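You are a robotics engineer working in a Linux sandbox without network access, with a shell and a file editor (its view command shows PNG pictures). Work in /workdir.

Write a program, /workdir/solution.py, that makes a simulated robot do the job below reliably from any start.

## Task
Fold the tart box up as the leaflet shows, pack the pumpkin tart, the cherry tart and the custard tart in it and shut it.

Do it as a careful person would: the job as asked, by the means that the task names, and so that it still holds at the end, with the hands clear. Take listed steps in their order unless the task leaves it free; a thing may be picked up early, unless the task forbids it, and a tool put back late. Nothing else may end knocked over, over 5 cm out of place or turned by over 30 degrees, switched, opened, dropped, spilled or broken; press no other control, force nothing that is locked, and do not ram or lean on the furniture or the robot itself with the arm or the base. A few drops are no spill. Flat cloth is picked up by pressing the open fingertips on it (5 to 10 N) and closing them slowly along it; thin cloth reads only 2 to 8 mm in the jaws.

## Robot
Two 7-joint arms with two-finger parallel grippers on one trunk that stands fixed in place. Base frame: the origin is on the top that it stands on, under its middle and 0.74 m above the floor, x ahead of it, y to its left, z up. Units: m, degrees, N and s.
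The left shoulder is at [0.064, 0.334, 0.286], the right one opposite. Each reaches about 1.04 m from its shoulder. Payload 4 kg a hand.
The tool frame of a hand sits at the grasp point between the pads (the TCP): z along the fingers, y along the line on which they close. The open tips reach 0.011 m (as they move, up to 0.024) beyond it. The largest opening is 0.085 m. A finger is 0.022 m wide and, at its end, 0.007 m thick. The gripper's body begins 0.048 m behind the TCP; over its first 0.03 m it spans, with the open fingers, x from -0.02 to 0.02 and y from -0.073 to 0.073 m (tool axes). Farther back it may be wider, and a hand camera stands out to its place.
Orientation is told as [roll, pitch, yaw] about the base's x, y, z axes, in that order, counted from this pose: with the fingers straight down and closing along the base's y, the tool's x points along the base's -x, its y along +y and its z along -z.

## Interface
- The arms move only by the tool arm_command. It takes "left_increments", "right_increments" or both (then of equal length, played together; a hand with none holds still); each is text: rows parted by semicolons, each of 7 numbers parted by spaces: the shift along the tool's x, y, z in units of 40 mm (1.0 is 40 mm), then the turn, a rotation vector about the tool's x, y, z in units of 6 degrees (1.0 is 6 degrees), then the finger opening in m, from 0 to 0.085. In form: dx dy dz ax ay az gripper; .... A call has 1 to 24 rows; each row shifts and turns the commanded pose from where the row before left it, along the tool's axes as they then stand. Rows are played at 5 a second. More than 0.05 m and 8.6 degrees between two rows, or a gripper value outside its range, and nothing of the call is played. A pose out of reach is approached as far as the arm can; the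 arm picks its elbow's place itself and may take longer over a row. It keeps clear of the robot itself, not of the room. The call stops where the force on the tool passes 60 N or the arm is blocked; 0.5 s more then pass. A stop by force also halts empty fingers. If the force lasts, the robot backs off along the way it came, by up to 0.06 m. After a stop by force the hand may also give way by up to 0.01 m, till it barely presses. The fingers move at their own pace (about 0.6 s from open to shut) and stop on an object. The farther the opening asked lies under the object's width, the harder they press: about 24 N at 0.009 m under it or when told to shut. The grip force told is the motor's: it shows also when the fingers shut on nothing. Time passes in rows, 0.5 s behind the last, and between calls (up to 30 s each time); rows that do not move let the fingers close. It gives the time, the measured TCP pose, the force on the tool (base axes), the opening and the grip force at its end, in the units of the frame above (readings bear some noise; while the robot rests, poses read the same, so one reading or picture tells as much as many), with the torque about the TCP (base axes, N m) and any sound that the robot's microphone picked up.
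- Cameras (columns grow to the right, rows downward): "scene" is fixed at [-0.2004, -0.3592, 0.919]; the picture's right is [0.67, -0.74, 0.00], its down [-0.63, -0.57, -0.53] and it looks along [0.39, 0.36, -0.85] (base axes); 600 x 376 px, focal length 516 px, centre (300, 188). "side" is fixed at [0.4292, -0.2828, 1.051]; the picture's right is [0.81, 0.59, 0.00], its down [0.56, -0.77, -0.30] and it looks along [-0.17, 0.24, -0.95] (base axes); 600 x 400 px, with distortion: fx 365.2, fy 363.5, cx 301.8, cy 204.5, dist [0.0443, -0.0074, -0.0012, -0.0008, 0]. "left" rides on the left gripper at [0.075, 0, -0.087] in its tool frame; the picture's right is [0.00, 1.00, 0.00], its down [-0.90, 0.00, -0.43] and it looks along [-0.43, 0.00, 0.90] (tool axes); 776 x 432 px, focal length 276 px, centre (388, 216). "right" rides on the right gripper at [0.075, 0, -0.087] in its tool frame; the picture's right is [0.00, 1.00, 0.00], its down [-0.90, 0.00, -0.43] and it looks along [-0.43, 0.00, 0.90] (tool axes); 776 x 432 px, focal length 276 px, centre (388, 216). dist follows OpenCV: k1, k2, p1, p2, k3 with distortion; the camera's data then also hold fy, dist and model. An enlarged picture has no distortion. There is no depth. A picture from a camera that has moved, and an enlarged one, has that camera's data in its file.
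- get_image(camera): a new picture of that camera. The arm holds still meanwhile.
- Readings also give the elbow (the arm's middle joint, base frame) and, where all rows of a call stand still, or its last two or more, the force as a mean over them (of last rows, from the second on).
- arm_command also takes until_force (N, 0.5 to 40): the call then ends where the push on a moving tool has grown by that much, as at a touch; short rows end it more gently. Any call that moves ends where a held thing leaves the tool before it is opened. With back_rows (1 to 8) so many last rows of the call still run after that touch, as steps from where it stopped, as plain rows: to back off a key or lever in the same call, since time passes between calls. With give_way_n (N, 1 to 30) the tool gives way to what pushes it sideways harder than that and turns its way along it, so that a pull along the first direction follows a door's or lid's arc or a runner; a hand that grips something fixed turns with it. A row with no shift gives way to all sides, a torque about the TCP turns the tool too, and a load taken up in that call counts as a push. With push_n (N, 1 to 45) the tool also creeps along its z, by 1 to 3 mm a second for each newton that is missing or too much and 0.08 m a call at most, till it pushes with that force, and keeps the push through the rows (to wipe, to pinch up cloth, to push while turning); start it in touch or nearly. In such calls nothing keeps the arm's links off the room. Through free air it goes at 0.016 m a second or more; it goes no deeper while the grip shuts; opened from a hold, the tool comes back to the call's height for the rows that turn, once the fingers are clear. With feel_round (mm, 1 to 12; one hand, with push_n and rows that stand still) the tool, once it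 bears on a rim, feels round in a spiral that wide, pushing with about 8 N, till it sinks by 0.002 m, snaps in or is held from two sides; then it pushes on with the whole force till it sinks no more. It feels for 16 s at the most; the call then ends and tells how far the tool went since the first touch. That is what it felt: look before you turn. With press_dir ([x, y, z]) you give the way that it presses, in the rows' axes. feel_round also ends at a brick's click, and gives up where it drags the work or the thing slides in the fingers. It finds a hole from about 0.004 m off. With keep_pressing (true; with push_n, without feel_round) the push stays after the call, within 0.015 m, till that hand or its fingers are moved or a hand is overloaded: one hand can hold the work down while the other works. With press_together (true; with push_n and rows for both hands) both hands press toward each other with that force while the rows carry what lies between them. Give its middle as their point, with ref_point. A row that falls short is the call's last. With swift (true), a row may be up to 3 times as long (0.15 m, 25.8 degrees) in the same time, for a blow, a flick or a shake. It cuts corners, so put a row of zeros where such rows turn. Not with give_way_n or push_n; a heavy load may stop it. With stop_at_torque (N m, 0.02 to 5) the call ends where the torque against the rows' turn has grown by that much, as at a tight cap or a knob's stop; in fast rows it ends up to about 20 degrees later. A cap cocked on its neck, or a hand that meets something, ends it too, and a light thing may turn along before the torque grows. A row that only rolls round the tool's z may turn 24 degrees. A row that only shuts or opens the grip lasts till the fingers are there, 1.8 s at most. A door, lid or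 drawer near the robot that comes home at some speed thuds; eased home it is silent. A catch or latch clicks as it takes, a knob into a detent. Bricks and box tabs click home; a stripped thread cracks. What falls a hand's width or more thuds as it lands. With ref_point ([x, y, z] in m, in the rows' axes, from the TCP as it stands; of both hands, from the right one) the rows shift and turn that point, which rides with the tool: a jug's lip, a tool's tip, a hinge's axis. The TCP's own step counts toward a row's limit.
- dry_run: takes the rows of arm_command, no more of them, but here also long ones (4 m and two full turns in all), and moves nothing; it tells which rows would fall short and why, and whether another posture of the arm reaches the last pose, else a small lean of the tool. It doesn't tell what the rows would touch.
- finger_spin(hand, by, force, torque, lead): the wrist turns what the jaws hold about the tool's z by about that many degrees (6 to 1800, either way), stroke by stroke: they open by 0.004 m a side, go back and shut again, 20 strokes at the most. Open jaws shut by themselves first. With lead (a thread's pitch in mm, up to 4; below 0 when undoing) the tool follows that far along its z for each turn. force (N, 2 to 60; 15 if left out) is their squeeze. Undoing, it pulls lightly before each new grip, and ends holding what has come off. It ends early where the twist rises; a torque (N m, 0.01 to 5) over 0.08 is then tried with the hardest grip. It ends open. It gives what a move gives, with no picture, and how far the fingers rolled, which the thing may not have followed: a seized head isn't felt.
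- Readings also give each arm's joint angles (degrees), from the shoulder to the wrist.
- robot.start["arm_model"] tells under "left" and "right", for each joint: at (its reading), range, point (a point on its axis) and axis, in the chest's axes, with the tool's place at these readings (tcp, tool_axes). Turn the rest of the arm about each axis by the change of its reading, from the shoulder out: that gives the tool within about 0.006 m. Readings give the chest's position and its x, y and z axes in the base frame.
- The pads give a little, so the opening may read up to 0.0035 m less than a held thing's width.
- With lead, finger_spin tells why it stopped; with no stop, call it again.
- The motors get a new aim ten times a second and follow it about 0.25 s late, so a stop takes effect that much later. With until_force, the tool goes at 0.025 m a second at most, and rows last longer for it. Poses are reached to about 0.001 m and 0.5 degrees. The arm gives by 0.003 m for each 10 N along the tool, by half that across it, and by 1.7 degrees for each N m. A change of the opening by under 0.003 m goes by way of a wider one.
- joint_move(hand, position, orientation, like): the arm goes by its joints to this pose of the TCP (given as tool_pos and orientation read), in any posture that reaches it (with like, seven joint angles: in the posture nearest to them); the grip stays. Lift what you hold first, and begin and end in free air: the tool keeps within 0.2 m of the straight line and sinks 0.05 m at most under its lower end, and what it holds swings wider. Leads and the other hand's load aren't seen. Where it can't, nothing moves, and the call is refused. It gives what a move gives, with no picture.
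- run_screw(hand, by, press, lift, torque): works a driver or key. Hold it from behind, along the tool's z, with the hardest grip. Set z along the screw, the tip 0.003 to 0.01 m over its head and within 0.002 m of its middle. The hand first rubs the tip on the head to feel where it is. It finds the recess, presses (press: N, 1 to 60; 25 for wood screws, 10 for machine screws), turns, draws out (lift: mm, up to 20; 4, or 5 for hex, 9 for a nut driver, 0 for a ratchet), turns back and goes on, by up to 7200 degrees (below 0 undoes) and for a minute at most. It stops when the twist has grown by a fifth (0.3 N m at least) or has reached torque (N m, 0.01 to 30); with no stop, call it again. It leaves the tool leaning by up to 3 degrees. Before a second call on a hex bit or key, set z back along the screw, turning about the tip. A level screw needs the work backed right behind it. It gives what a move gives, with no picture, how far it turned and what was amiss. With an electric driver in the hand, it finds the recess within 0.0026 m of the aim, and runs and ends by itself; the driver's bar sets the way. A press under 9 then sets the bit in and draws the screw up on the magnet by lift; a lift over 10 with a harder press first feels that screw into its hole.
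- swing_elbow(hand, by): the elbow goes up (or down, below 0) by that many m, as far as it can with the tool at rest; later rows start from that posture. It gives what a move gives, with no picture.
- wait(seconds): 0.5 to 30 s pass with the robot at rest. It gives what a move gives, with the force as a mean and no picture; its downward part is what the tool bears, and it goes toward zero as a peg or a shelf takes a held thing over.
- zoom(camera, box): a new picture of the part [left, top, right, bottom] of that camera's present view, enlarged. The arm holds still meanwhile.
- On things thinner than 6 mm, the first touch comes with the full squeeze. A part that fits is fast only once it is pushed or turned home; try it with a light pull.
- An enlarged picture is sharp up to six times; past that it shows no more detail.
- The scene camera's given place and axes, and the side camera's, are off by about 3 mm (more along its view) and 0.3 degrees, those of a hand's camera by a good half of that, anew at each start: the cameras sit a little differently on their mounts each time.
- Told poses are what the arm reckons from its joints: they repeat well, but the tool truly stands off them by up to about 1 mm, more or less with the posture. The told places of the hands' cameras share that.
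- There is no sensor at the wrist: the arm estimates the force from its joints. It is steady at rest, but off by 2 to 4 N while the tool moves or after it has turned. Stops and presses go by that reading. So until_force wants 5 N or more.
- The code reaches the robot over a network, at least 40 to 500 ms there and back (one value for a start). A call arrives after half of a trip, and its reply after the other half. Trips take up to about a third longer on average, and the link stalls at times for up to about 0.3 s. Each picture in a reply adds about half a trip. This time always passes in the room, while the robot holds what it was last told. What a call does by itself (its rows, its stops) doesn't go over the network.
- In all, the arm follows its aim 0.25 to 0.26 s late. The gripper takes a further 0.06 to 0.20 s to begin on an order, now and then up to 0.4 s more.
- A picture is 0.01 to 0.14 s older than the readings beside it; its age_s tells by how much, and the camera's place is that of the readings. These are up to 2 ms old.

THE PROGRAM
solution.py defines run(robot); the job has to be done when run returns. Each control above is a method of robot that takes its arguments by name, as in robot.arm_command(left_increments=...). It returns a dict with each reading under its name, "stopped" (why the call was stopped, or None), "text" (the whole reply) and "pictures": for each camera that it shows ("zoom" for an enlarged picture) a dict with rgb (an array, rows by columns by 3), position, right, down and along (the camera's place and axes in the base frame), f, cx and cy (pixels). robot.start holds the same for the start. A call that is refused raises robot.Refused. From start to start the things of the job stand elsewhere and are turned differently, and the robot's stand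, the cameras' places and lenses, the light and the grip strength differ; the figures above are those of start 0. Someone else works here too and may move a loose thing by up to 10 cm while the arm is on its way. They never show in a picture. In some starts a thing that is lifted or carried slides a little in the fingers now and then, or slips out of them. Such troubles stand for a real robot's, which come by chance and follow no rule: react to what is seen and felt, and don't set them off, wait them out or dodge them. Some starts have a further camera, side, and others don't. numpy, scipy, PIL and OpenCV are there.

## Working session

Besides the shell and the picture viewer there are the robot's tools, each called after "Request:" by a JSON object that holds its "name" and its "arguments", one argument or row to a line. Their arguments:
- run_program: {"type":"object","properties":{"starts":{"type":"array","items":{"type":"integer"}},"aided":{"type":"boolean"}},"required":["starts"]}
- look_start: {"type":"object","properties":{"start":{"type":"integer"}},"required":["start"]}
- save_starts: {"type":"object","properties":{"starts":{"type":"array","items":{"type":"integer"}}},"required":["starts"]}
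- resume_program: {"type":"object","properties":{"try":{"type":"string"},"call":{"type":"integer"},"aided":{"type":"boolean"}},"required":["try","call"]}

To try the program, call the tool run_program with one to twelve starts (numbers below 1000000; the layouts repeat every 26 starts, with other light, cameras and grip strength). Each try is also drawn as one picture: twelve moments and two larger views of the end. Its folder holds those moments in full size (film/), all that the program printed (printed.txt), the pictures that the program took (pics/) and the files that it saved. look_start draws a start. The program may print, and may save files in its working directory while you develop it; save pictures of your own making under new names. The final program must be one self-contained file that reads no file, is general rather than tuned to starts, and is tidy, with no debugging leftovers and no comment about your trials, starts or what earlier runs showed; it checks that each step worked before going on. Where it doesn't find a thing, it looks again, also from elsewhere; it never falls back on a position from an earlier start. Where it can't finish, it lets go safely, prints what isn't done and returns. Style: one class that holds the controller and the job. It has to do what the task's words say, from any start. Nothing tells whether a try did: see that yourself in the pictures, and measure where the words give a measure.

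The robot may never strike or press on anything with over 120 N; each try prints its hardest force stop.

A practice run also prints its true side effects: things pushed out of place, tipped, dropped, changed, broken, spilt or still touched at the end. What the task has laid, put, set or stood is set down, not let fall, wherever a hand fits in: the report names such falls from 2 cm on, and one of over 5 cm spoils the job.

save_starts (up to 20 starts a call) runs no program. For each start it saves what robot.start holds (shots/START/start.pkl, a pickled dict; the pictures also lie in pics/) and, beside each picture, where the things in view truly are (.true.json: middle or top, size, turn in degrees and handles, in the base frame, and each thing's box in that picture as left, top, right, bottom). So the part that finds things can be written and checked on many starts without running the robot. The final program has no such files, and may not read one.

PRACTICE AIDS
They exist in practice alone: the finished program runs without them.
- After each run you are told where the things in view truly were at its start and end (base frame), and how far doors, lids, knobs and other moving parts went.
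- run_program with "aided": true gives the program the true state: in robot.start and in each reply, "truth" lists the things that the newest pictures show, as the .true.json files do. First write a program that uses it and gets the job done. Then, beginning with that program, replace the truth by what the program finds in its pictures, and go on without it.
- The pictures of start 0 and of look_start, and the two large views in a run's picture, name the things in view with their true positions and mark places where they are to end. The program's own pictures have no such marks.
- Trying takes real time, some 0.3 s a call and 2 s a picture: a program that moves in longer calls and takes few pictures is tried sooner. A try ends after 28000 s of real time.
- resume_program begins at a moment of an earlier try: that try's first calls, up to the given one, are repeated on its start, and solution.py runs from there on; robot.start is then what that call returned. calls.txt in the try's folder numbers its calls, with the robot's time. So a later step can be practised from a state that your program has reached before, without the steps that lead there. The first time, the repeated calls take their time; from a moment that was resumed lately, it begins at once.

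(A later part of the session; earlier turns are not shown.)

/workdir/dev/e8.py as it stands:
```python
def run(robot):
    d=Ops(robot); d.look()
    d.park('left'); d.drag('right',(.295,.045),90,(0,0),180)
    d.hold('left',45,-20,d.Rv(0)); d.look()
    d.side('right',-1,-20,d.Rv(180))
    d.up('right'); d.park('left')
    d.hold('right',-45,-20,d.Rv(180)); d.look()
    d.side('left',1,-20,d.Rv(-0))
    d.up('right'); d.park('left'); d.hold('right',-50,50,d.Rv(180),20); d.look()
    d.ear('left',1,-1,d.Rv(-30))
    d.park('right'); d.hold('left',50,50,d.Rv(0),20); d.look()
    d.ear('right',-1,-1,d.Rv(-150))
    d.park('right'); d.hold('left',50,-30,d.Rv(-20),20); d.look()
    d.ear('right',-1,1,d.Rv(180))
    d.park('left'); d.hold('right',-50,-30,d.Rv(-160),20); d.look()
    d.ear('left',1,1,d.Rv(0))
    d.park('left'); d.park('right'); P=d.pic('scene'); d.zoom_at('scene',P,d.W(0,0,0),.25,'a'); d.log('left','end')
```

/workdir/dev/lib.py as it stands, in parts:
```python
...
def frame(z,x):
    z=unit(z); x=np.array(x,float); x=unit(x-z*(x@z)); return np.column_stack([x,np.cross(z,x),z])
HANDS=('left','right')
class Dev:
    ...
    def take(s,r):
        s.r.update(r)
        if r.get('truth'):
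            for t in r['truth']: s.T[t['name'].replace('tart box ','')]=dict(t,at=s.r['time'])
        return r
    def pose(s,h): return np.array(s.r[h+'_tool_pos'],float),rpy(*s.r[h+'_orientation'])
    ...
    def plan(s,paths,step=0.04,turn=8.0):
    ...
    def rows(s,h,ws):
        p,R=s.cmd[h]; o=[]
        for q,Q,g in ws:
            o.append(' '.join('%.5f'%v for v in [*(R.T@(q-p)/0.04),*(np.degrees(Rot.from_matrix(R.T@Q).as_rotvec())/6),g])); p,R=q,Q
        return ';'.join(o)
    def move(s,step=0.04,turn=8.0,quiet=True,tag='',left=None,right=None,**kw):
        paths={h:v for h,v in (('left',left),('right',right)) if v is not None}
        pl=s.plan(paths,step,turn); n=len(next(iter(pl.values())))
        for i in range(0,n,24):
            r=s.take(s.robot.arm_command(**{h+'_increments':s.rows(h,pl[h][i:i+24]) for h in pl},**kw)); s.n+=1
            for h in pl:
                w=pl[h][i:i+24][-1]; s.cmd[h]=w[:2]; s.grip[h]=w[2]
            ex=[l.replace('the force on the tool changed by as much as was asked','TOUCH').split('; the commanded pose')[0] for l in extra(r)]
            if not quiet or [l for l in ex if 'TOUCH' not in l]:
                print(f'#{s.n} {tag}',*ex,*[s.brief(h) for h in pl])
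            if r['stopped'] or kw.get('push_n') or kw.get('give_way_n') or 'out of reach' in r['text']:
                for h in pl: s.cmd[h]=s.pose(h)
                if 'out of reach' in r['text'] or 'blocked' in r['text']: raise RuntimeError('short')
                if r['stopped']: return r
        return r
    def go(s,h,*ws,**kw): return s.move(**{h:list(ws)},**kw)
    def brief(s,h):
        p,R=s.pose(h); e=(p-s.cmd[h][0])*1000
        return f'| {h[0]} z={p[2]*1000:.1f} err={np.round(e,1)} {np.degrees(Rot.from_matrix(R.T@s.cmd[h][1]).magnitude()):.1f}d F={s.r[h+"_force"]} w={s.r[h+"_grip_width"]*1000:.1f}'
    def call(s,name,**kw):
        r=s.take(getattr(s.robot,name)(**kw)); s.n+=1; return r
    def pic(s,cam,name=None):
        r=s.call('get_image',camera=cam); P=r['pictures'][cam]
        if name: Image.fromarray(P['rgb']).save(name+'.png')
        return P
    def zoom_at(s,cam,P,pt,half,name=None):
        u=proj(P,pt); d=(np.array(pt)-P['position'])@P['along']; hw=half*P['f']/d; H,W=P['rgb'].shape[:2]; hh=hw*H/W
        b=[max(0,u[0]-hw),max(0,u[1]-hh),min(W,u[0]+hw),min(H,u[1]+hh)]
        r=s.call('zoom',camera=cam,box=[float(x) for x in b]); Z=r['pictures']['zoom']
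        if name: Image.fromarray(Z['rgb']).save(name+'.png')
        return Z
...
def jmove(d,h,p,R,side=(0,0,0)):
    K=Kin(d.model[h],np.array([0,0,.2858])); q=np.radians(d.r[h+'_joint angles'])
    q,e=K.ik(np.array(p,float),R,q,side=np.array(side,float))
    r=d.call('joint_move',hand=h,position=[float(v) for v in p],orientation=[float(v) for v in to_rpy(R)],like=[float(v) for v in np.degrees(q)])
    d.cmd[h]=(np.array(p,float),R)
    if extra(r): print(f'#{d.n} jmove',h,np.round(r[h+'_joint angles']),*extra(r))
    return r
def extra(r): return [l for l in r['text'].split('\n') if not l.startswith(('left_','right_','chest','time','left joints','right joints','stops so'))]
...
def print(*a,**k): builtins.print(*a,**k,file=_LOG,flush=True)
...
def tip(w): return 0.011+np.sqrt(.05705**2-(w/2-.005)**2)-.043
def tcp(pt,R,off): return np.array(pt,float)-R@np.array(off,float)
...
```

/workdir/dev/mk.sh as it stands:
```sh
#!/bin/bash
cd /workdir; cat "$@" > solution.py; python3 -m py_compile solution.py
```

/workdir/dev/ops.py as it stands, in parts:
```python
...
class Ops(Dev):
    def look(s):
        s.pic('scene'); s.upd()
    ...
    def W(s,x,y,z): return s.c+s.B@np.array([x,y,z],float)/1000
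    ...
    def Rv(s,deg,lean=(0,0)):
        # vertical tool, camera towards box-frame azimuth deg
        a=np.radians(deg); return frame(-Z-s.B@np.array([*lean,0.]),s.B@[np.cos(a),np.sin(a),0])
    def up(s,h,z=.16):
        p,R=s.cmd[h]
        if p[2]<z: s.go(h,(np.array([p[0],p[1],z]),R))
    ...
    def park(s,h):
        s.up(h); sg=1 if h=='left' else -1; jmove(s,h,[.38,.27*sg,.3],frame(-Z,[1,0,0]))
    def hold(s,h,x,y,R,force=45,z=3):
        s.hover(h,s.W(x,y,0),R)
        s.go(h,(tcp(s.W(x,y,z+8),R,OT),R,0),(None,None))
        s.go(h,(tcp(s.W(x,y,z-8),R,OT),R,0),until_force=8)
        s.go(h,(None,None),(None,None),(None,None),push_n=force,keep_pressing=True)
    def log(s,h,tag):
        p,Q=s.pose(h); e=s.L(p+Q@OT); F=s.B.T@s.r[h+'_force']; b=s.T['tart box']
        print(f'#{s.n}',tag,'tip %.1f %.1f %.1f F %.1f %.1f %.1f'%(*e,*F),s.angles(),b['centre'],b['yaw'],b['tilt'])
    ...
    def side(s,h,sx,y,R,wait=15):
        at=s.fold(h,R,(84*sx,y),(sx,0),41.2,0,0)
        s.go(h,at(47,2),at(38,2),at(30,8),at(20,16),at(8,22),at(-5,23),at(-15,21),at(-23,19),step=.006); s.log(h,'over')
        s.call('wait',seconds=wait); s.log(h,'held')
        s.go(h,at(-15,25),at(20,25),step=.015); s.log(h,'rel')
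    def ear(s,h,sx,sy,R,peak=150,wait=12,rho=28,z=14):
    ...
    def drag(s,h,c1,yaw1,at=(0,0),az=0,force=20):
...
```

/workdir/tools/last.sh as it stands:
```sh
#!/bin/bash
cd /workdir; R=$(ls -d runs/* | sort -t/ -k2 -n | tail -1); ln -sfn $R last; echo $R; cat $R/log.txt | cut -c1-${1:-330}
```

View /workdir/pics/blank.png

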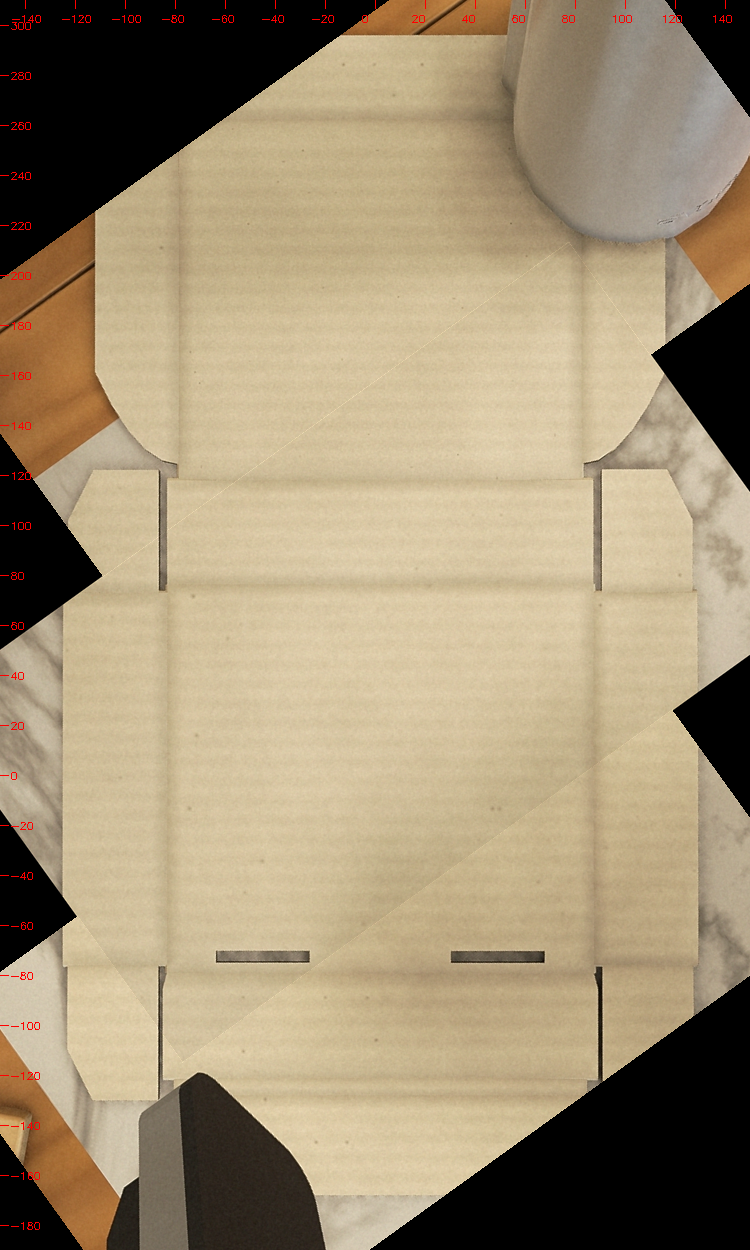

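View /workdir/pics/layouts.png

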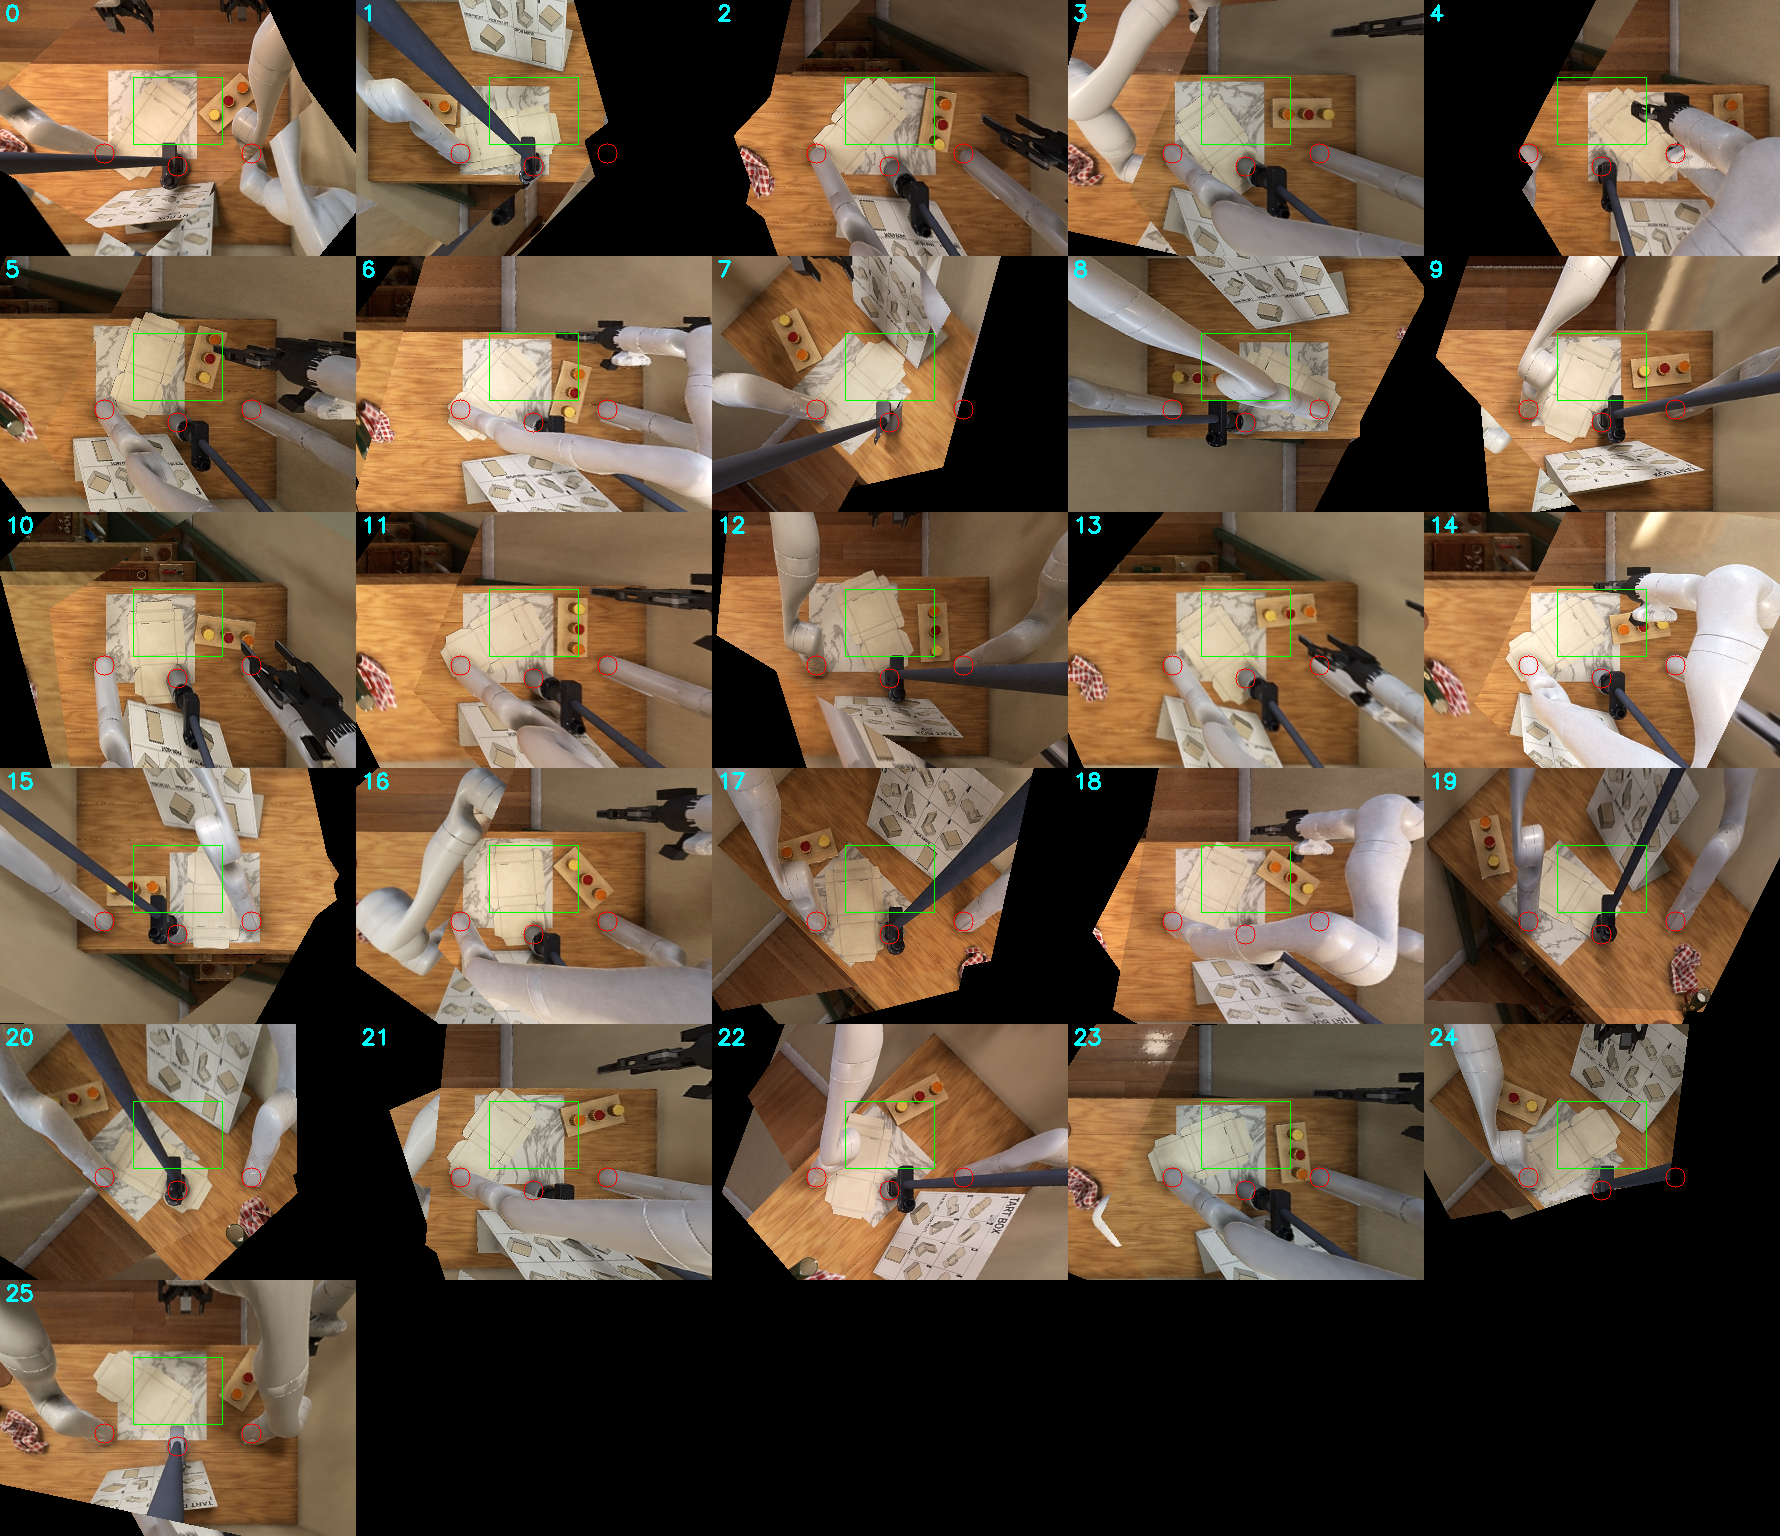

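```bash
cd /workdir; ls pics runs/020_start16 runs/020_start16/* shots/16 shots/16/pics; cat shots/16/pics/*scene.true.json | head -c 5000
```

```text
runs/020_start16/calls.txt
runs/020_start16/film.png
runs/020_start16/log.txt
runs/020_start16/printed.txt
runs/020_start16/solution.py

pics:
blank.png
grip.png
layouts.png
scenes0.png
scenes1.png
scenes2.png

runs/020_start16:
calls.txt
film
film.png
log.txt
pics
printed.txt
solution.py

runs/020_start16/film:
00_0s.png
01_0s.png
02_0s.png
03_9s.png
04_9s.png
05_16s.png
06_16s.png
07_21s.png
08_21s.png
09_23s.png
10_23s.png
11_24s.png

runs/020_start16/pics:
000_left.json
000_left.png
000_right.json
000_right.png
000_scene.json
000_scene.png
000_side.json
000_side.png
001_scene.json
001_scene.png
012_scene.json
012_scene.png

shots/16:
pics
start.pkl

shots/16/pics:
000_left.json
000_left.png
000_left.true.json
000_right.json
000_right.png
000_right.true.json
000_scene.json
000_scene.png
000_scene.true.json
000_side.json
000_side.png
000_side.true.json
{"time_s": 0.0, "things": [{"name": "tart box", "centre": [0.255, 0.086, 0.002], "size": [0.168, 0.153, 0.003], "yaw": 95.0, "tilt": 0, "foot_top_z": [0.0, 0.003], "box": [287, 232, 398, 327]}, {"name": "pumpkin tart", "centre": [0.197, -0.267, 0.019], "size": [0.053, 0.053, 0.018], "yaw": -48.0, "tilt": 0, "foot_top_z": [0.01, 0.028], "box": [287, 142, 309, 161]}, {"name": "tart box inside", "top": [0.253, 0.086, 0.003], "size": [0.141, 0.116], "yaw": 95.0}, {"name": "cherry tart", "centre": [0.261, -0.209, 0.019], "size": [0.053, 0.053, 0.018], "yaw": -48.0, "tilt": 0, "foot_top_z": [0.01, 0.028], "box": [270, 163, 293, 184]}, {"name": "custard tart", "centre": [0.325, -0.152, 0.019], "size": [0.053, 0.053, 0.018], "yaw": -48.0, "tilt": 0, "foot_top_z": [0.01, 0.028], "box":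 [252, 187, 276, 209]}, {"name": "tart box inner wall", "centre": [0.399, 0.097, 0.002], "handles": [[0.411, 0.098, 0.002]], "moves": "turns", "axis": [0.08, -1.0, 0.0], "pivot": [0.379, 0.096, 0.002], "now": 0.0, "shut_open": [90.0, 0.0], "box": [248, 269, 304, 345]}, {"name": "tart box left front ear", "centre": [0.362, -0.01, 0.002], "handles": [[0.38, 0.0, 0.002]], "moves": "turns", "axis": [0.08, -1.0, 0.0], "pivot": [0.336, -0.013, 0.002], "now": -0.0, "shut_open": [90.0, 0.0], "box": [258, 245, 287, 268]}, {"name": "tart box wall top", "centre": [0.375, 0.096, 0.002], "moves": "turns", "axis": [0.08, -1.0, 0.0], "pivot": [0.372, 0.095, 0.002], "now": 0.0, "shut_open": [90.0, 0.0], "box": [266, 268, 307, 337]}, {"name": "tart box front wall", "centre": [0.352, 0.094, 0.002], "moves": "turns", "axis": [0.08, -1.0, 0.0], "pivot": [0.331, 0.092, 0.002], "now": -0.0, "shut_open": [90.0, 0.0], "box": [267, 259, 328, 337]}, {"name": "tart box left side", "centre": [0.263, -0.018, 0.002], "moves": "turns", "axis": [-1.0, -0.08, 0.0], "pivot": [0.261, 0.002, 0.002], "now": 0.0, "shut_open": [90.0, 0.0], "box": [278, 219, 350, 258]}, {"name": "tart box right front ear", "centre": [0.345, 0.198, 0.002], "handles": [[0.365, 0.195, 0.002]], "moves": "turns", "axis": [0.08, -1.0, 0.0], "pivot": [0.319, 0.197, 0.002], "now": -0.0, "shut_open": [90.0, 0.0], "box": [304, 327, 341, 353]}, {"name": "tart board", "centre": [0.261, -0.209, 0.005], "size": [0.13, 0.26, 0.01], "yaw": -48.0, "tilt": 0, "foot_top_z": [0.0, 0.01], "box": [229, 138, 329, 227]}]}
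```

```bash
cd /workdir; cat last/calls.txt | cut -c1-250; cat last/log.txt | cut -c1-400; python3 - <<'E'
import re
s=open('dev/lib.py').read()
old=s[s.index("        pl=s.plan(paths,step,turn); n=len"):s.index("    def go(s,h,*ws,**kw)")]
new='''        pl=s.plan(paths,step,turn); n=len(next(iter(pl.values())))
        i=0; again=0
        while i<n:
            r=s.take(s.robot.arm_command(**{h+'_increments':s.rows(h,pl[h][i:i+24]) for h in pl},**kw)); s.n+=1
            for h in pl:
                w=pl[h][i:i+24][-1]; s.cmd[h]=w[:2]; s.grip[h]=w[2]
            ex=[l.replace('the force on the tool changed by as much as was asked','TOUCH').split('; the commanded pose')[0] for l in extra(r)]
            if not quiet or [l for l in ex if 'TOUCH' not in l]:
                print(f'#{s.n} {tag}',*ex,*[s.brief(h) for h in pl])
            if r['stopped'] or kw.get('push_n') or kw.get('give_way_n') or 'out of reach' in r['text']:
                for h in pl: s.cmd[h]=s.pose(h)
                if 'out of reach' in r['text'] or 'blocked' in r['text']: raise RuntimeError('short')
                if r['stopped'] and 'left the tool' in r['stopped'] and again<4:
                    again+=1; h=next(iter(pl)); k=i+int(np.argmin([np.linalg.norm(w[0]-s.cmd[h][0]) for w in pl[h][i:i+24]]))
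                    rest={h:pl[h][k:] for h in pl}; pl=s.plan(rest,step,turn); n=len(pl[h]); i=0; continue
                if r['stopped']: return r
            i+=24
        return r
'''
s=s.replace(old,new); open('dev/lib.py','w').write(s)
E
sed -i "s/d.park('left'); d.drag('right',(.295,.045),90,(0,0),180)/d.park('left'); d.drag('right',(.295,.045),90,(0,0),180); d.park('right')/" dev/e8.py; dev/mk.sh dev/lib.py dev/ops.py dev/e8.py
```

```text
1 0.3 s get_image
2 9.5 s joint_move
3 13.6 s joint_move
4 15.6 s arm_command
5 17.3 s arm_command
6 18.7 s arm_command
7 20.8 s arm_command
8 22.3 s arm_command
9 22.7 s get_image
#7  | r z=12.9 err=[-2.   6.3 -1.1] 0.8d F=[-5.8, 4.9, 18.2] w=86.4
#8  stopped in row 3 (right hand): the held thing left the tool | r z=36.7 err=[   0.9   -3.5 -123.3] 0.2d F=[-0.8, 0.3, 1.2] w=85.3
#9 dragged tip -8.7 -9.6 11.9 F 0.3 0.8 1.2 front_wall=1 Lback_ear=1 Lfront_ear=1 Lside=0 Rback_ear=0 Rfront_ear=1 [0.284, 0.057, 0.002] 92.0 0
```

Request:
{"name": "run_program", "arguments": {
  "starts": [16],
  "aided": true
}}

```text
start 16: the program crashed; ended at 316 s after 92 calls; force stops 0; side effects: tart box is still touched; picture: runs/021_start16/film.png
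truly, at the start (base frame, m): tart box middle [0.255, 0.086, 0.002], turned 95.0 degrees; pumpkin tart middle [0.197, -0.267, 0.019], turned -48.0 degrees; tart box inside top [0.253, 0.086, 0.003], turned 95.0 degrees; cherry tart middle [0.261, -0.209, 0.019], turned -48.0 degrees; custard tart middle [0.325, -0.152, 0.019], turned -48.0 degrees; tart box inner wall middle [0.399, 0.097, 0.002], turned to 0.0 degrees (shut 90.0, open 0.0); tart box left front ear middle [0.362, -0.01, 0.002], turned to -0.0 degrees (shut 90.0, open 0.0); tart box wall top middle [0.375, 0.096, 0.002], turned to 0.0 degrees (shut 90.0, open 0.0); tart box front wall middle [0.352, 0.094, 0.002], turned to -0.0 degrees (shut 90.0, open 0.0); tart box left side middle [0.263, -0.018, 0.002], turned to 0.0 degrees (shut 90.0, open 0.0); tart box right front ear middle [0.345, 0.198, 0.002], turned to -0.0 degrees (shut 90.0, open 0.0); tart board middle [0.261, -0.209, 0.005], turned -48.0 degrees
truly, at the end (base frame, m): tart box middle [0.286, 0.057, 0.002], turned 92.0 degrees; pumpkin tart middle [0.198, -0.26, 0.019], turned -48.0 degrees; tart box inside top [0.284, 0.057, 0.003], turned 92.0 degrees; cherry tart middle [0.263, -0.203, 0.019], turned -48.0 degrees; custard tart middle [0.327, -0.146, 0.019], turned -48.0 degrees; tart box left side middle [0.29, -0.048, 0.002], turned to 0.4 degrees (shut 90.0, open 0.0); tart box right back ear middle [0.186, 0.142, 0.021], turned to -0.6 degrees (shut 90.0, open 0.0); tart box front wall middle [0.383, 0.061, 0.002], turned to 0.2 degrees (shut 90.0, open 0.0); tart box left front ear middle [0.389, -0.043, 0.002], turned to 0.4 degrees (shut 90.0, open 0.0); tart box wall top middle [0.407, 0.062, 0.002], turned to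 -0.0 degrees (shut 90.0, open 0.0); tart box right front ear middle [0.36, 0.124, 0.027], turned to 82.3 degrees (shut 90.0, open 0.0); tart box right side middle [0.282, 0.145, 0.022], turned to 77.6 degrees (shut 90.0, open 0.0); tart box inner wall middle [0.431, 0.063, 0.002], turned to -0.0 degrees (shut 90.0, open 0.0); tart box right lid wing middle [0.09, 0.144, 0.002], turned to 0.0 degrees (shut 90.0, open 0.0); tart box back wall middle [0.189, 0.053, 0.002], turned to 0.1 degrees (shut 90.0, open 0.0); tart box left back ear middle [0.194, -0.051, 0.002], turned to 0.6 degrees (shut 90.0, open 0.0)
truly, parts that move: tart box inner wall turns from 90 (shut) to 0 (open) degrees: 0 at the start, 0 to 0 on the way, -0 at the end; tart box left front ear turns from 90 (shut) to 0 (open) degrees: -0 at the start, -0 to 0.5 on the way, 0.4 at the end; tart box wall top turns from 90 (shut) to 0 (open) degrees: 0 at the start, 0 to 0 on the way, -0 at the end; tart box front wall turns from 90 (shut) to 0 (open) degrees: -0 at the start, -0 to 0.5 on the way, 0.2 at the end; tart box left side turns from 90 (shut) to 0 (open) degrees: 0 at the start, 0 to 0.5 on the way, 0.4 at the end; tart box right front ear turns from 90 (shut) to 0 (open) degrees: -0 at the start, -5.9 to 139.8 on the way, 82.3 at the end; tart box right side turns from 90 (shut) to 0 (open) degrees: 0 at the start, 0 to 137.2 on the way, 77.6 at the end; tart box right back ear turns from 90 (shut) to 0 (open) degrees: 0 at the start, -5.9 to 0.5 on the way, -0.6 at the end
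Traceback (most recent call last):
  File "solution.py", line 215, in run
    d.ear('left',1,1,d.Rv(0))
    ~~~~~^^^^^^^^^^^^^^^^^^^^
  File "solution.py", line 188, in ear
    s.go(h,at(0,14))
    ~~~~^^^^^^^^^^^^
  File "solution.py", line 72, in go
    def go(s,h,*ws,**kw): return s.move(**{h:list(ws)},**kw)
                                 ~~~~~~^^^^^^^^^^^^^^^^^^^^^
  File "solution.py", line 65, in move
    if 'out of reach' in r['text'] or 'blocked' in r['text']: raise RuntimeError('short')
                                                              ^^^^^^^^^^^^^^^^^^^^^^^^^^^
RuntimeError: short
```

```bash
/workdir/tools/last.sh
```

```text
runs/021_start16
#7  | r z=12.8 err=[-1.8  6.1 -0.7] 1.0d F=[-6.1, 5.5, 20.7] w=86.7
#8  stopped in row 2 (right hand): the held thing left the tool | r z=27.8 err=[  -0.2   -1.9 -132.2] 0.9d F=[-1.0, 0.6, 1.2] w=85.3
#10 dragged tip -6.2 -8.0 134.7 F 1.0 0.9 0.7 front_wall=0 Lback_ear=1 Lfront_ear=0 Lside=0 Rback_ear=0 Rside=0 [0.284, 0.057, 0.002] 92.0 0
#20 pre tip -123.0 -20.7 10.0 F -0.9 -0.5 -0.8 front_wall=0 Lback_ear=1 Lfront_ear=0 Lside=0 Rback_ear=0 Rside=0 [0.284, 0.056, 0.001] 92.0 0
#21 40 tip -120.2 -20.9 35.7 F -0.6 0.6 -1.9 front_wall=0 Lback_ear=1 Lside=0 Rback_ear=0 Rside=0 [0.284, 0.056, 0.001] 92.0 0
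#22 off tip -142.3 -19.9 32.8 F 0.5 0.7 -2.1 front_wall=0 Lback_ear=1 Lside=0 Rback_ear=0 Rside=0 [0.284, 0.056, 0.001] 92.0 0
#23 over tip -72.4 -20.7 19.2 F 0.2 -0.2 -0.8 front_wall=0 Lback_ear=1 Lside=0 Rback_ear=0 Rside=0 [0.284, 0.056, 0.001] 92.0 0
#24 held tip -72.5 -20.4 18.9 F -0.1 -0.3 -0.8 front_wall=0 Lback_ear=1 Lside=0 Rback_ear=0 Rside=0 [0.284, 0.056, 0.001] 92.0 0
#25 rel tip -115.0 -19.9 24.8 F -0.3 0.3 -1.2 front_wall=0 Lback_ear=1 Lside=0 Rback_ear=0 Rside=0 [0.284, 0.056, 0.001] 92.0 0
#38 pre tip 136.6 -19.0 -0.6 F 25.5 -4.6 4.5 front_wall=0 Lback_ear=1 Lside=0 Rback_ear=0 [0.285, 0.057, 0.001] 92.0 0
#39 40 tip 126.8 -18.4 26.1 F 13.7 -1.1 2.3 front_wall=0 Lback_ear=1 Lside=0 Rback_ear=0 Rside=40 [0.284, 0.056, 0.001] 92.0 0
#40 off tip 142.1 -19.2 33.4 F 1.5 -1.2 2.3 front_wall=0 Lback_ear=1 Lside=0 Rback_ear=0 Rside=16 [0.284, 0.056, 0.001] 92.0 0
#41 over tip 77.9 -19.1 19.4 F 11.3 -0.8 3.3 Lback_ear=1 Lside=0 Rback_ear=-2 Rfront_ear=-2 Rside=136 [0.285, 0.056, 0.001] 92.0 0
#42 held tip 77.1 -19.3 19.4 F 10.8 -2.2 3.1 Lback_ear=1 Lside=0 Rback_ear=-6 Rfront_ear=-6 Rside=137 [0.285, 0.056, 0.001] 92.0 0
#43 rel tip 115.6 -19.9 25.0 F -0.4 -0.2 -0.1 Lback_ear=1 Lside=0 Rback_ear=-1 Rfront_ear=-1 Rside=82 [0.285, 0.056, 0.001] 92.0 0
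#54 ear peak tip 56.6 -58.2 14.2 F -0.2 -1.1 -2.3 Lback_ear=1 Lside=0 Rback_ear=-1 Rfront_ear=140 Rside=79 [0.285, 0.056, 0.002] 92.0 0
#57 ear rel tip 63.9 -98.7 135.8 F -0.1 -0.3 -0.1 Lback_ear=1 Lside=0 Rback_ear=-1 Rfront_ear=82 Rside=78 [0.285, 0.057, 0.002] 92.0 0
#67 ear peak tip -56.4 -57.9 14.0 F -0.8 -0.8 -1.5 Lside=0 Rback_ear=-1 Rfront_ear=82 Rside=78 [0.285, 0.057, 0.002] 92.0 0
#70 ear rel tip -64.2 -98.7 135.8 F 0.2 -0.2 -2.2 Lback_ear=1 Lside=0 Rback_ear=-1 Rfront_ear=82 Rside=78 [0.285, 0.057, 0.002] 92.0 0
#80 ear peak tip -56.8 57.4 14.2 F -0.2 1.4 -1.5 Lback_ear=1 Lside=0 Rback_ear=-1 Rfront_ear=82 Rside=78 [0.286, 0.057, 0.002] 92.0 0
#83 ear rel tip -63.2 96.6 135.9 F -0.1 -0.1 -1.7 Lback_ear=1 Rback_ear=-1 Rfront_ear=82 Rside=78 [0.286, 0.057, 0.002] 92.0 0
#92  left hand out of reach, approached as far as the arm can: row 3 (row 3: joint 4, 7 at its end (1 is at the shoulder); short by 0.022 m and 0.0 degrees) | l z=94.5 err=[ 0.4 -0.6 55.7] 0.1d F=[-0.3, 3.0, 0.3] w=0.0
```

```bash
cd /workdir
cat > dev/e9.py <<'E'
def run(robot):
    t0=time.time()
    d=Ops(robot); d.look()
    d.park('left'); d.drag('right',(.29,.075),90,(0,0),180); d.park('right')
    d.hold('left',45,-30,d.Rv(-20)); d.look()
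    d.side('right',-1,-30,d.Rv(180))
    d.up('right'); d.park('left')
    d.hold('right',-45,-40,d.Rv(180)); d.look()
    d.side('left',1,-40,d.Rv(-0))
    d.up('right'); d.park('left'); d.hold('right',-50,50,d.Rv(180),20); d.look()
    d.ear('left',1,-1,d.Rv(-30),160,3)
    d.park('right'); d.hold('left',50,50,d.Rv(-30),20); d.look()
    d.ear('right',-1,-1,d.Rv(-150),160,3)
    d.park('right'); d.hold('left',50,-30,d.Rv(-20),20); d.look()
    d.ear('right',-1,1,d.Rv(180),160,3)
    d.park('left'); d.hold('right',-50,-50,d.Rv(-160),20); d.look()
    d.ear('left',1,1,d.Rv(-30,(0,-.2)),160,3)
    d.park('left'); d.park('right'); P=d.pic('scene'); d.zoom_at('scene',P,d.W(0,0,0),.25,'a'); d.log('left','end'); print(time.time()-t0)
E
dev/mk.sh dev/lib.py dev/ops.py dev/e9.py
```

```text
(no output)
```

Request:
{"name": "run_program", "arguments": {
  "starts": [16],
  "aided": true
}}

```text
start 16: the program crashed; ended at 287 s after 91 calls; force stops 0; side effects: tart box is still touched; picture: runs/022_start16/film.png
truly, at the start (base frame, m): tart box middle [0.255, 0.086, 0.002], turned 95.0 degrees; pumpkin tart middle [0.197, -0.267, 0.019], turned -48.0 degrees; tart box inside top [0.253, 0.086, 0.003], turned 95.0 degrees; cherry tart middle [0.261, -0.209, 0.019], turned -48.0 degrees; custard tart middle [0.325, -0.152, 0.019], turned -48.0 degrees; tart box inner wall middle [0.399, 0.097, 0.002], turned to 0.0 degrees (shut 90.0, open 0.0); tart box left front ear middle [0.362, -0.01, 0.002], turned to -0.0 degrees (shut 90.0, open 0.0); tart box wall top middle [0.375, 0.096, 0.002], turned to 0.0 degrees (shut 90.0, open 0.0); tart box front wall middle [0.352, 0.094, 0.002], turned to -0.0 degrees (shut 90.0, open 0.0);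 tart box left side middle [0.263, -0.018, 0.002], turned to 0.0 degrees (shut 90.0, open 0.0); tart box right front ear middle [0.345, 0.198, 0.002], turned to -0.0 degrees (shut 90.0, open 0.0); tart board middle [0.261, -0.209, 0.005], turned -48.0 degrees
truly, at the end (base frame, m): tart box middle [0.28, 0.082, 0.002], turned 93.0 degrees; pumpkin tart middle [0.197, -0.267, 0.019], turned -48.0 degrees; tart box inside top [0.278, 0.082, 0.003], turned 93.0 degrees; cherry tart middle [0.261, -0.209, 0.019], turned -48.0 degrees; custard tart middle [0.325, -0.152, 0.019], turned -48.0 degrees; tart box left front ear middle [0.358, 0.023, 0.027], turned to 86.3 degrees (shut 90.0, open 0.0); tart box right back ear middle [0.178, 0.165, 0.021], turned to -0.6 degrees (shut 90.0, open 0.0); tart box left side middle [0.285, -0.006, 0.022], turned to 77.5 degrees (shut 90.0, open 0.0); tart box front wall middle [0.377, 0.088, 0.002], turned to 0.2 degrees (shut 90.0, open 0.0); tart box wall top middle [0.401, 0.089, 0.002], turned to -0.0 degrees (shut 90.0, open 0.0); tart box right side middle [0.275, 0.17, 0.022], turned to 77.0 degrees (shut 90.0, open 0.0); tart box inner wall middle [0.424, 0.091, 0.002], turned to -0.0 degrees (shut 90.0, open 0.0); tart box right lid wing middle [0.083, 0.165, 0.002], turned to 0.0 degrees (shut 90.0, open 0.0); tart box right front ear middle [0.351, 0.15, 0.027], turned to 85.3 degrees (shut 90.0, open 0.0); tart box left back ear middle [0.21, 0.012, 0.026], turned to 88.0 degrees (shut 90.0, open 0.0); tart box back wall middle [0.183, 0.076, 0.002], turned to 0.1 degrees (shut 90.0, open 0.0)
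truly, parts that move: tart box inner wall turns from 90 (shut) to 0 (open) degrees: 0 at the start, 0 to 0 on the way, -0 at the end; tart box left front ear turns from 90 (shut) to 0 (open) degrees: -0 at the start, -5.1 to 149.9 on the way, 86.3 at the end; tart box wall top turns from 90 (shut) to 0 (open) degrees: 0 at the start, 0 to 0 on the way, -0 at the end; tart box front wall turns from 90 (shut) to 0 (open) degrees: -0 at the start, -0 to 0.4 on the way, 0.2 at the end; tart box left side turns from 90 (shut) to 0 (open) degrees: 0 at the start, 0 to 136.8 on the way, 77.5 at the end; tart box right front ear turns from 90 (shut) to 0 (open) degrees: -0 at the start, -9 to 148.1 on the way, 85.3 at the end; tart box right side turns from 90 (shut) to 0 (open) degrees: 0 at the start, 0 to 138.6 on the way, 77 at the end; tart box right back ear turns from 90 (shut) to 0 (open) degrees: 0 at the start, -9 to 0.5 on the way, -0.6 at the end
Traceback (most recent call last):
  File "solution.py", line 216, in run
    d.ear('left',1,1,d.Rv(-30,(0,-.2)),160,3)
    ~~~~~^^^^^^^^^^^^^^^^^^^^^^^^^^^^^^^^^^^^
  File "solution.py", line 188, in ear
    s.go(h,at(0,14))
    ~~~~^^^^^^^^^^^^
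  File "solution.py", line 72, in go
    def go(s,h,*ws,**kw): return s.move(**{h:list(ws)},**kw)
                                 ~~~~~~^^^^^^^^^^^^^^^^^^^^^
  File "solution.py", line 65, in move
    if 'out of reach' in r['text'] or 'blocked' in r['text']: raise RuntimeError('short')
                                                              ^^^^^^^^^^^^^^^^^^^^^^^^^^^
RuntimeError: short
```

```bash
/workdir/tools/last.sh
```

```text
runs/022_start16
#7  | r z=12.8 err=[-2.5  4.1 -1.2] 1.3d F=[-6.9, 2.3, 17.9] w=86.7
#8  stopped in row 2 (right hand): the held thing left the tool | r z=28.4 err=[  -0.4   -2.  -131.6] 0.7d F=[-0.5, -0.5, 1.1] w=85.3
#10 dragged tip -2.1 -9.8 132.6 F 0.1 1.1 1.3 Lback_ear=0 Rback_ear=0 [0.277, 0.081, 0.002] 93.0 0
#20 pre tip -135.8 -29.7 -0.4 F -19.5 -2.5 6.6 Lback_ear=0 Rback_ear=0 [0.277, 0.081, 0.001] 93.0 0
#21 40 tip -127.3 -29.6 24.8 F -10.6 -1.9 1.4 Lback_ear=0 Lside=38 Rback_ear=0 [0.277, 0.081, 0.001] 93.0 0
#22 off tip -142.6 -29.7 33.0 F 0.4 0.6 1.1 Lback_ear=0 Lside=16 Rback_ear=0 [0.277, 0.081, 0.001] 93.0 0
#23 over tip -78.9 -30.0 18.1 F -8.4 -0.7 3.7 Lback_ear=-2 Lfront_ear=-2 Lside=136 Rback_ear=0 [0.278, 0.081, 0.001] 93.0 0
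#24 held tip -78.2 -30.3 18.2 F -8.2 -1.1 3.3 Lback_ear=-5 Lfront_ear=-5 Lside=137 Rback_ear=0 [0.278, 0.081, 0.001] 93.0 0
#25 rel tip -116.2 -29.6 24.5 F 0.4 -0.3 0.3 Lback_ear=-1 Lfront_ear=-1 Lside=81 Rback_ear=0 [0.278, 0.081, 0.001] 93.0 0
#37 pre tip 136.6 -38.9 -0.6 F 28.0 -4.9 5.0 Lback_ear=-1 Lfront_ear=-1 Lside=81 Rback_ear=0 [0.278, 0.082, 0.001] 93.0 0
#38 40 tip 126.6 -38.5 26.1 F 15.8 0.5 7.5 Lback_ear=-1 Lfront_ear=-1 Lside=81 Rback_ear=0 Rside=41 [0.278, 0.081, 0.001] 93.0 0
#39 off tip 142.4 -39.3 32.4 F 2.8 -0.6 2.6 Lback_ear=-1 Lfront_ear=-1 Lside=81 Rback_ear=0 Rside=16 [0.278, 0.081, 0.001] 93.0 0
#40 over tip 78.4 -38.7 18.5 F 12.2 -0.3 5.7 Lback_ear=-1 Lfront_ear=-1 Lside=81 Rback_ear=-3 Rfront_ear=-3 Rside=136 [0.278, 0.081, 0.001] 93.0 0
#41 held tip 76.8 -39.0 18.6 F 12.5 -0.9 6.3 Lback_ear=-1 Lfront_ear=-1 Lside=81 Rback_ear=-9 Rfront_ear=-9 Rside=139 [0.279, 0.081, 0.001] 93.0 0
#42 rel tip 115.7 -39.1 24.4 F 2.2 -0.6 0.9 Lback_ear=-1 Lfront_ear=-1 Lside=81 Rback_ear=-1 Rfront_ear=-1 Rside=83 [0.279, 0.081, 0.001] 93.0 0
#53 ear peak tip 58.8 -53.1 14.3 F 0.6 -2.2 2.2 Lback_ear=-1 Lside=81 Rback_ear=-1 Rfront_ear=148 Rside=78 [0.279, 0.082, 0.002] 93.0 0
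#56 ear rel tip 59.6 -94.8 136.0 F 0.4 0.1 2.7 Lback_ear=-1 Lfront_ear=-1 Lside=81 Rback_ear=-1 Rfront_ear=85 Rside=77 [0.279, 0.082, 0.002] 93.0 0
#66 ear peak tip -59.1 -53.3 13.8 F 0.7 -1.1 -0.8 Lback_ear=-1 Lfront_ear=150 Lside=78 Rback_ear=-1 Rfront_ear=85 Rside=77 [0.279, 0.082, 0.002] 93.0 0
#69 ear rel tip -60.2 -94.6 136.0 F 0.1 0.5 -1.7 Lback_ear=-1 Lfront_ear=86 Lside=76 Rback_ear=-1 Rfront_ear=85 Rside=77 [0.279, 0.082, 0.002] 93.0 0
#79 ear peak tip -61.0 52.0 14.6 F 1.2 0.9 -1.2 Lback_ear=153 Lfront_ear=86 Lside=78 Rback_ear=-1 Rfront_ear=85 Rside=77 [0.279, 0.082, 0.002] 93.0 0
#82 ear rel tip -59.8 90.5 135.1 F 0.3 0.3 0.4 Lback_ear=88 Lfront_ear=86 Lside=78 Rback_ear=-1 Rfront_ear=85 Rside=77 [0.28, 0.081, 0.002] 93.0 0
#91  left hand out of reach, approached as far as the arm can: row 4 (row 4: joint 4, 7 at its end (1 is at the shoulder); short by 0.012 m and 0.0 degrees) | l z=50.0 err=[ 1.8 -0.8 11.7] 0.5d F=[-1.4, -1.4, 1.3] w=0.0
```

```bash
cd /workdir
cat >> dev/ops.py <<'E'
    def reach(s,h,pt,R,rmin=.262):
        S=np.array([.06,.33 if h=='left' else -.33,0]); v=pt-R[:,2]*.333-S; v[2]=0; dd=np.linalg.norm(v)
        if dd>=rmin: return R
        return frame(R[:,2]-v/dd*(rmin-dd)/.333,R[:,0])
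    def ear2(s,h,sx,sy,R,peak=160,rho=28,z=14):
        def at(a,gap=0,z=z):
            a=np.radians(a); t=np.array([-sx*np.sin(a),sy*np.cos(a),0]); n=np.array([sx*np.cos(a),sy*np.sin(a),0]); nw=s.B@n
            hh=11*abs(nw@R[:,0])+13*abs(nw@R[:,1]); p=s.W(*(np.array([sx*86,sy*73.3,z])+rho*t+(hh+1.5+gap)*n)); Q=s.reach(h,p,R)
            return (tcp(p,Q,OT),Q,0)
        s.up(h); jmove(s,h,*at(0,14,70)[:2])
        s.go(h,at(0,14),*[at(a) for a in np.arange(0,peak+1,20)],at(peak),at(peak),at(peak),step=.02); s.log(h,'ear peak')
        s.go(h,*[at(a) for a in (140,115,90)],at(85,0,100)); s.log(h,'ear rel')
    def chain(s):
        a=np.radians(np.cumsum([s.T[n]['now'] for n in ('front wall','wall top','inner wall')]))
        L=np.array([41.3,6.7,39.5]); return -76.5-(L*np.cos(a)).sum(),1.5+(L*np.sin(a)).sum()
    def snap(s,name,cam='scene',at=(0,0,20),half=.16):
        if not hasattr(s,'P'): s.P={}
        if cam not in s.P or cam in HANDS: s.P[cam]=s.pic(cam)
        s.zoom_at(cam,s.P[cam],s.W(*at),half,name)
E
cat > dev/e10.py <<'E'
def run(robot):
    d=Ops(robot); d.look()
    d.ear2('left',1,1,d.Rv(-40))
    d.go('right',(d.cmd['right'][0]+[0,0,.1],None)); 
    RH=d.Rv(80,(0,.2)); RW=d.Rv(-90)
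    d.move(right=[(tcp(d.W(-40,-185,90),d.Rv(-110),OT),d.Rv(-110),0)])
    d.hold('left',25,48,RH); d.look()
    h='right'
    def at(y,z,R=RW,face=11,w=0): return (tcp(d.W(-10,y-face,z),R,[0,0,tip(w)]),R,w)
    r=87.5
    d.go(h,at(-172,30),at(-172,-.5)); d.log(h,'down')
    d.go(h,at(-164,-.5),at(-157,-.5),step=.006); d.log(h,'pre')
    for aa in ((4,8,12),(16,20,24),(28,32,36)):
        d.go(h,*[at(-76.5-r*np.cos(a)+7,-.5+r*np.sin(a)) for a in np.radians(aa)],step=.007); d.log(h,'lift')
    d.go(h,at(-170,55),at(-185,55),step=.02); d.log(h,'off'); y,z=d.chain(); print('edge',y,z)
    if z<8: return
    R=d.Rv(0); w=.036
    def B(y,z,w=w): # y of finger B's pad face
        return (tcp(d.W(-10,y-w*500,z),R,[0,0,tip(w)]),R,w)
    d.go(h,(tcp(d.W(-10,-215,40),RW,OT),RW),B(y-13-6,40),B(y-13-6,max(1,z-14))); d.log(h,'down2')
    a0=np.degrees(np.arcsin(z/r))
    for aa in (np.linspace(a0,40,5),(48,56,64),(72,80,90)):
        d.go(h,*[B(-76.5-r*np.cos(a)-13+5*np.cos(a),max(1,r*np.sin(a)-13)) for a in np.radians(aa)],step=.008); d.log(h,'raise')
    d.snap('up')
    for pts in (((-80,73),(-70,70)),((-60,65),(-52,59)),((-46,54),(-43,50))):
        d.go(h,*[B(*p) for p in pts],step=.008); d.log(h,'roll')
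    d.snap('rolled')
    def S(w,z): return B(-78.5+w,z,w/1000)
    for pts in (((36,44),(36,38)),((32,33),(28,28)),((24,24),(20,20)),((15,16),(10,13)),((0,12),(0,12),(0,12))):
        r_=d.go(h,*[S(*p) if p[0]>9 else (S(9.7,p[1])[0]-Z*.0003,R,0) for p in pts],quiet=False); d.log(h,'squeeze')
    d.snap('squeezed')
    d.go(h,(None,None,.03),(None,None),(None,None)); d.log(h,'open')
    d.up(h,.12); d.log(h,'up'); d.snap('done')
E
dev/mk.sh dev/lib.py dev/ops.py dev/e10.py
```

```text
(no output)
```

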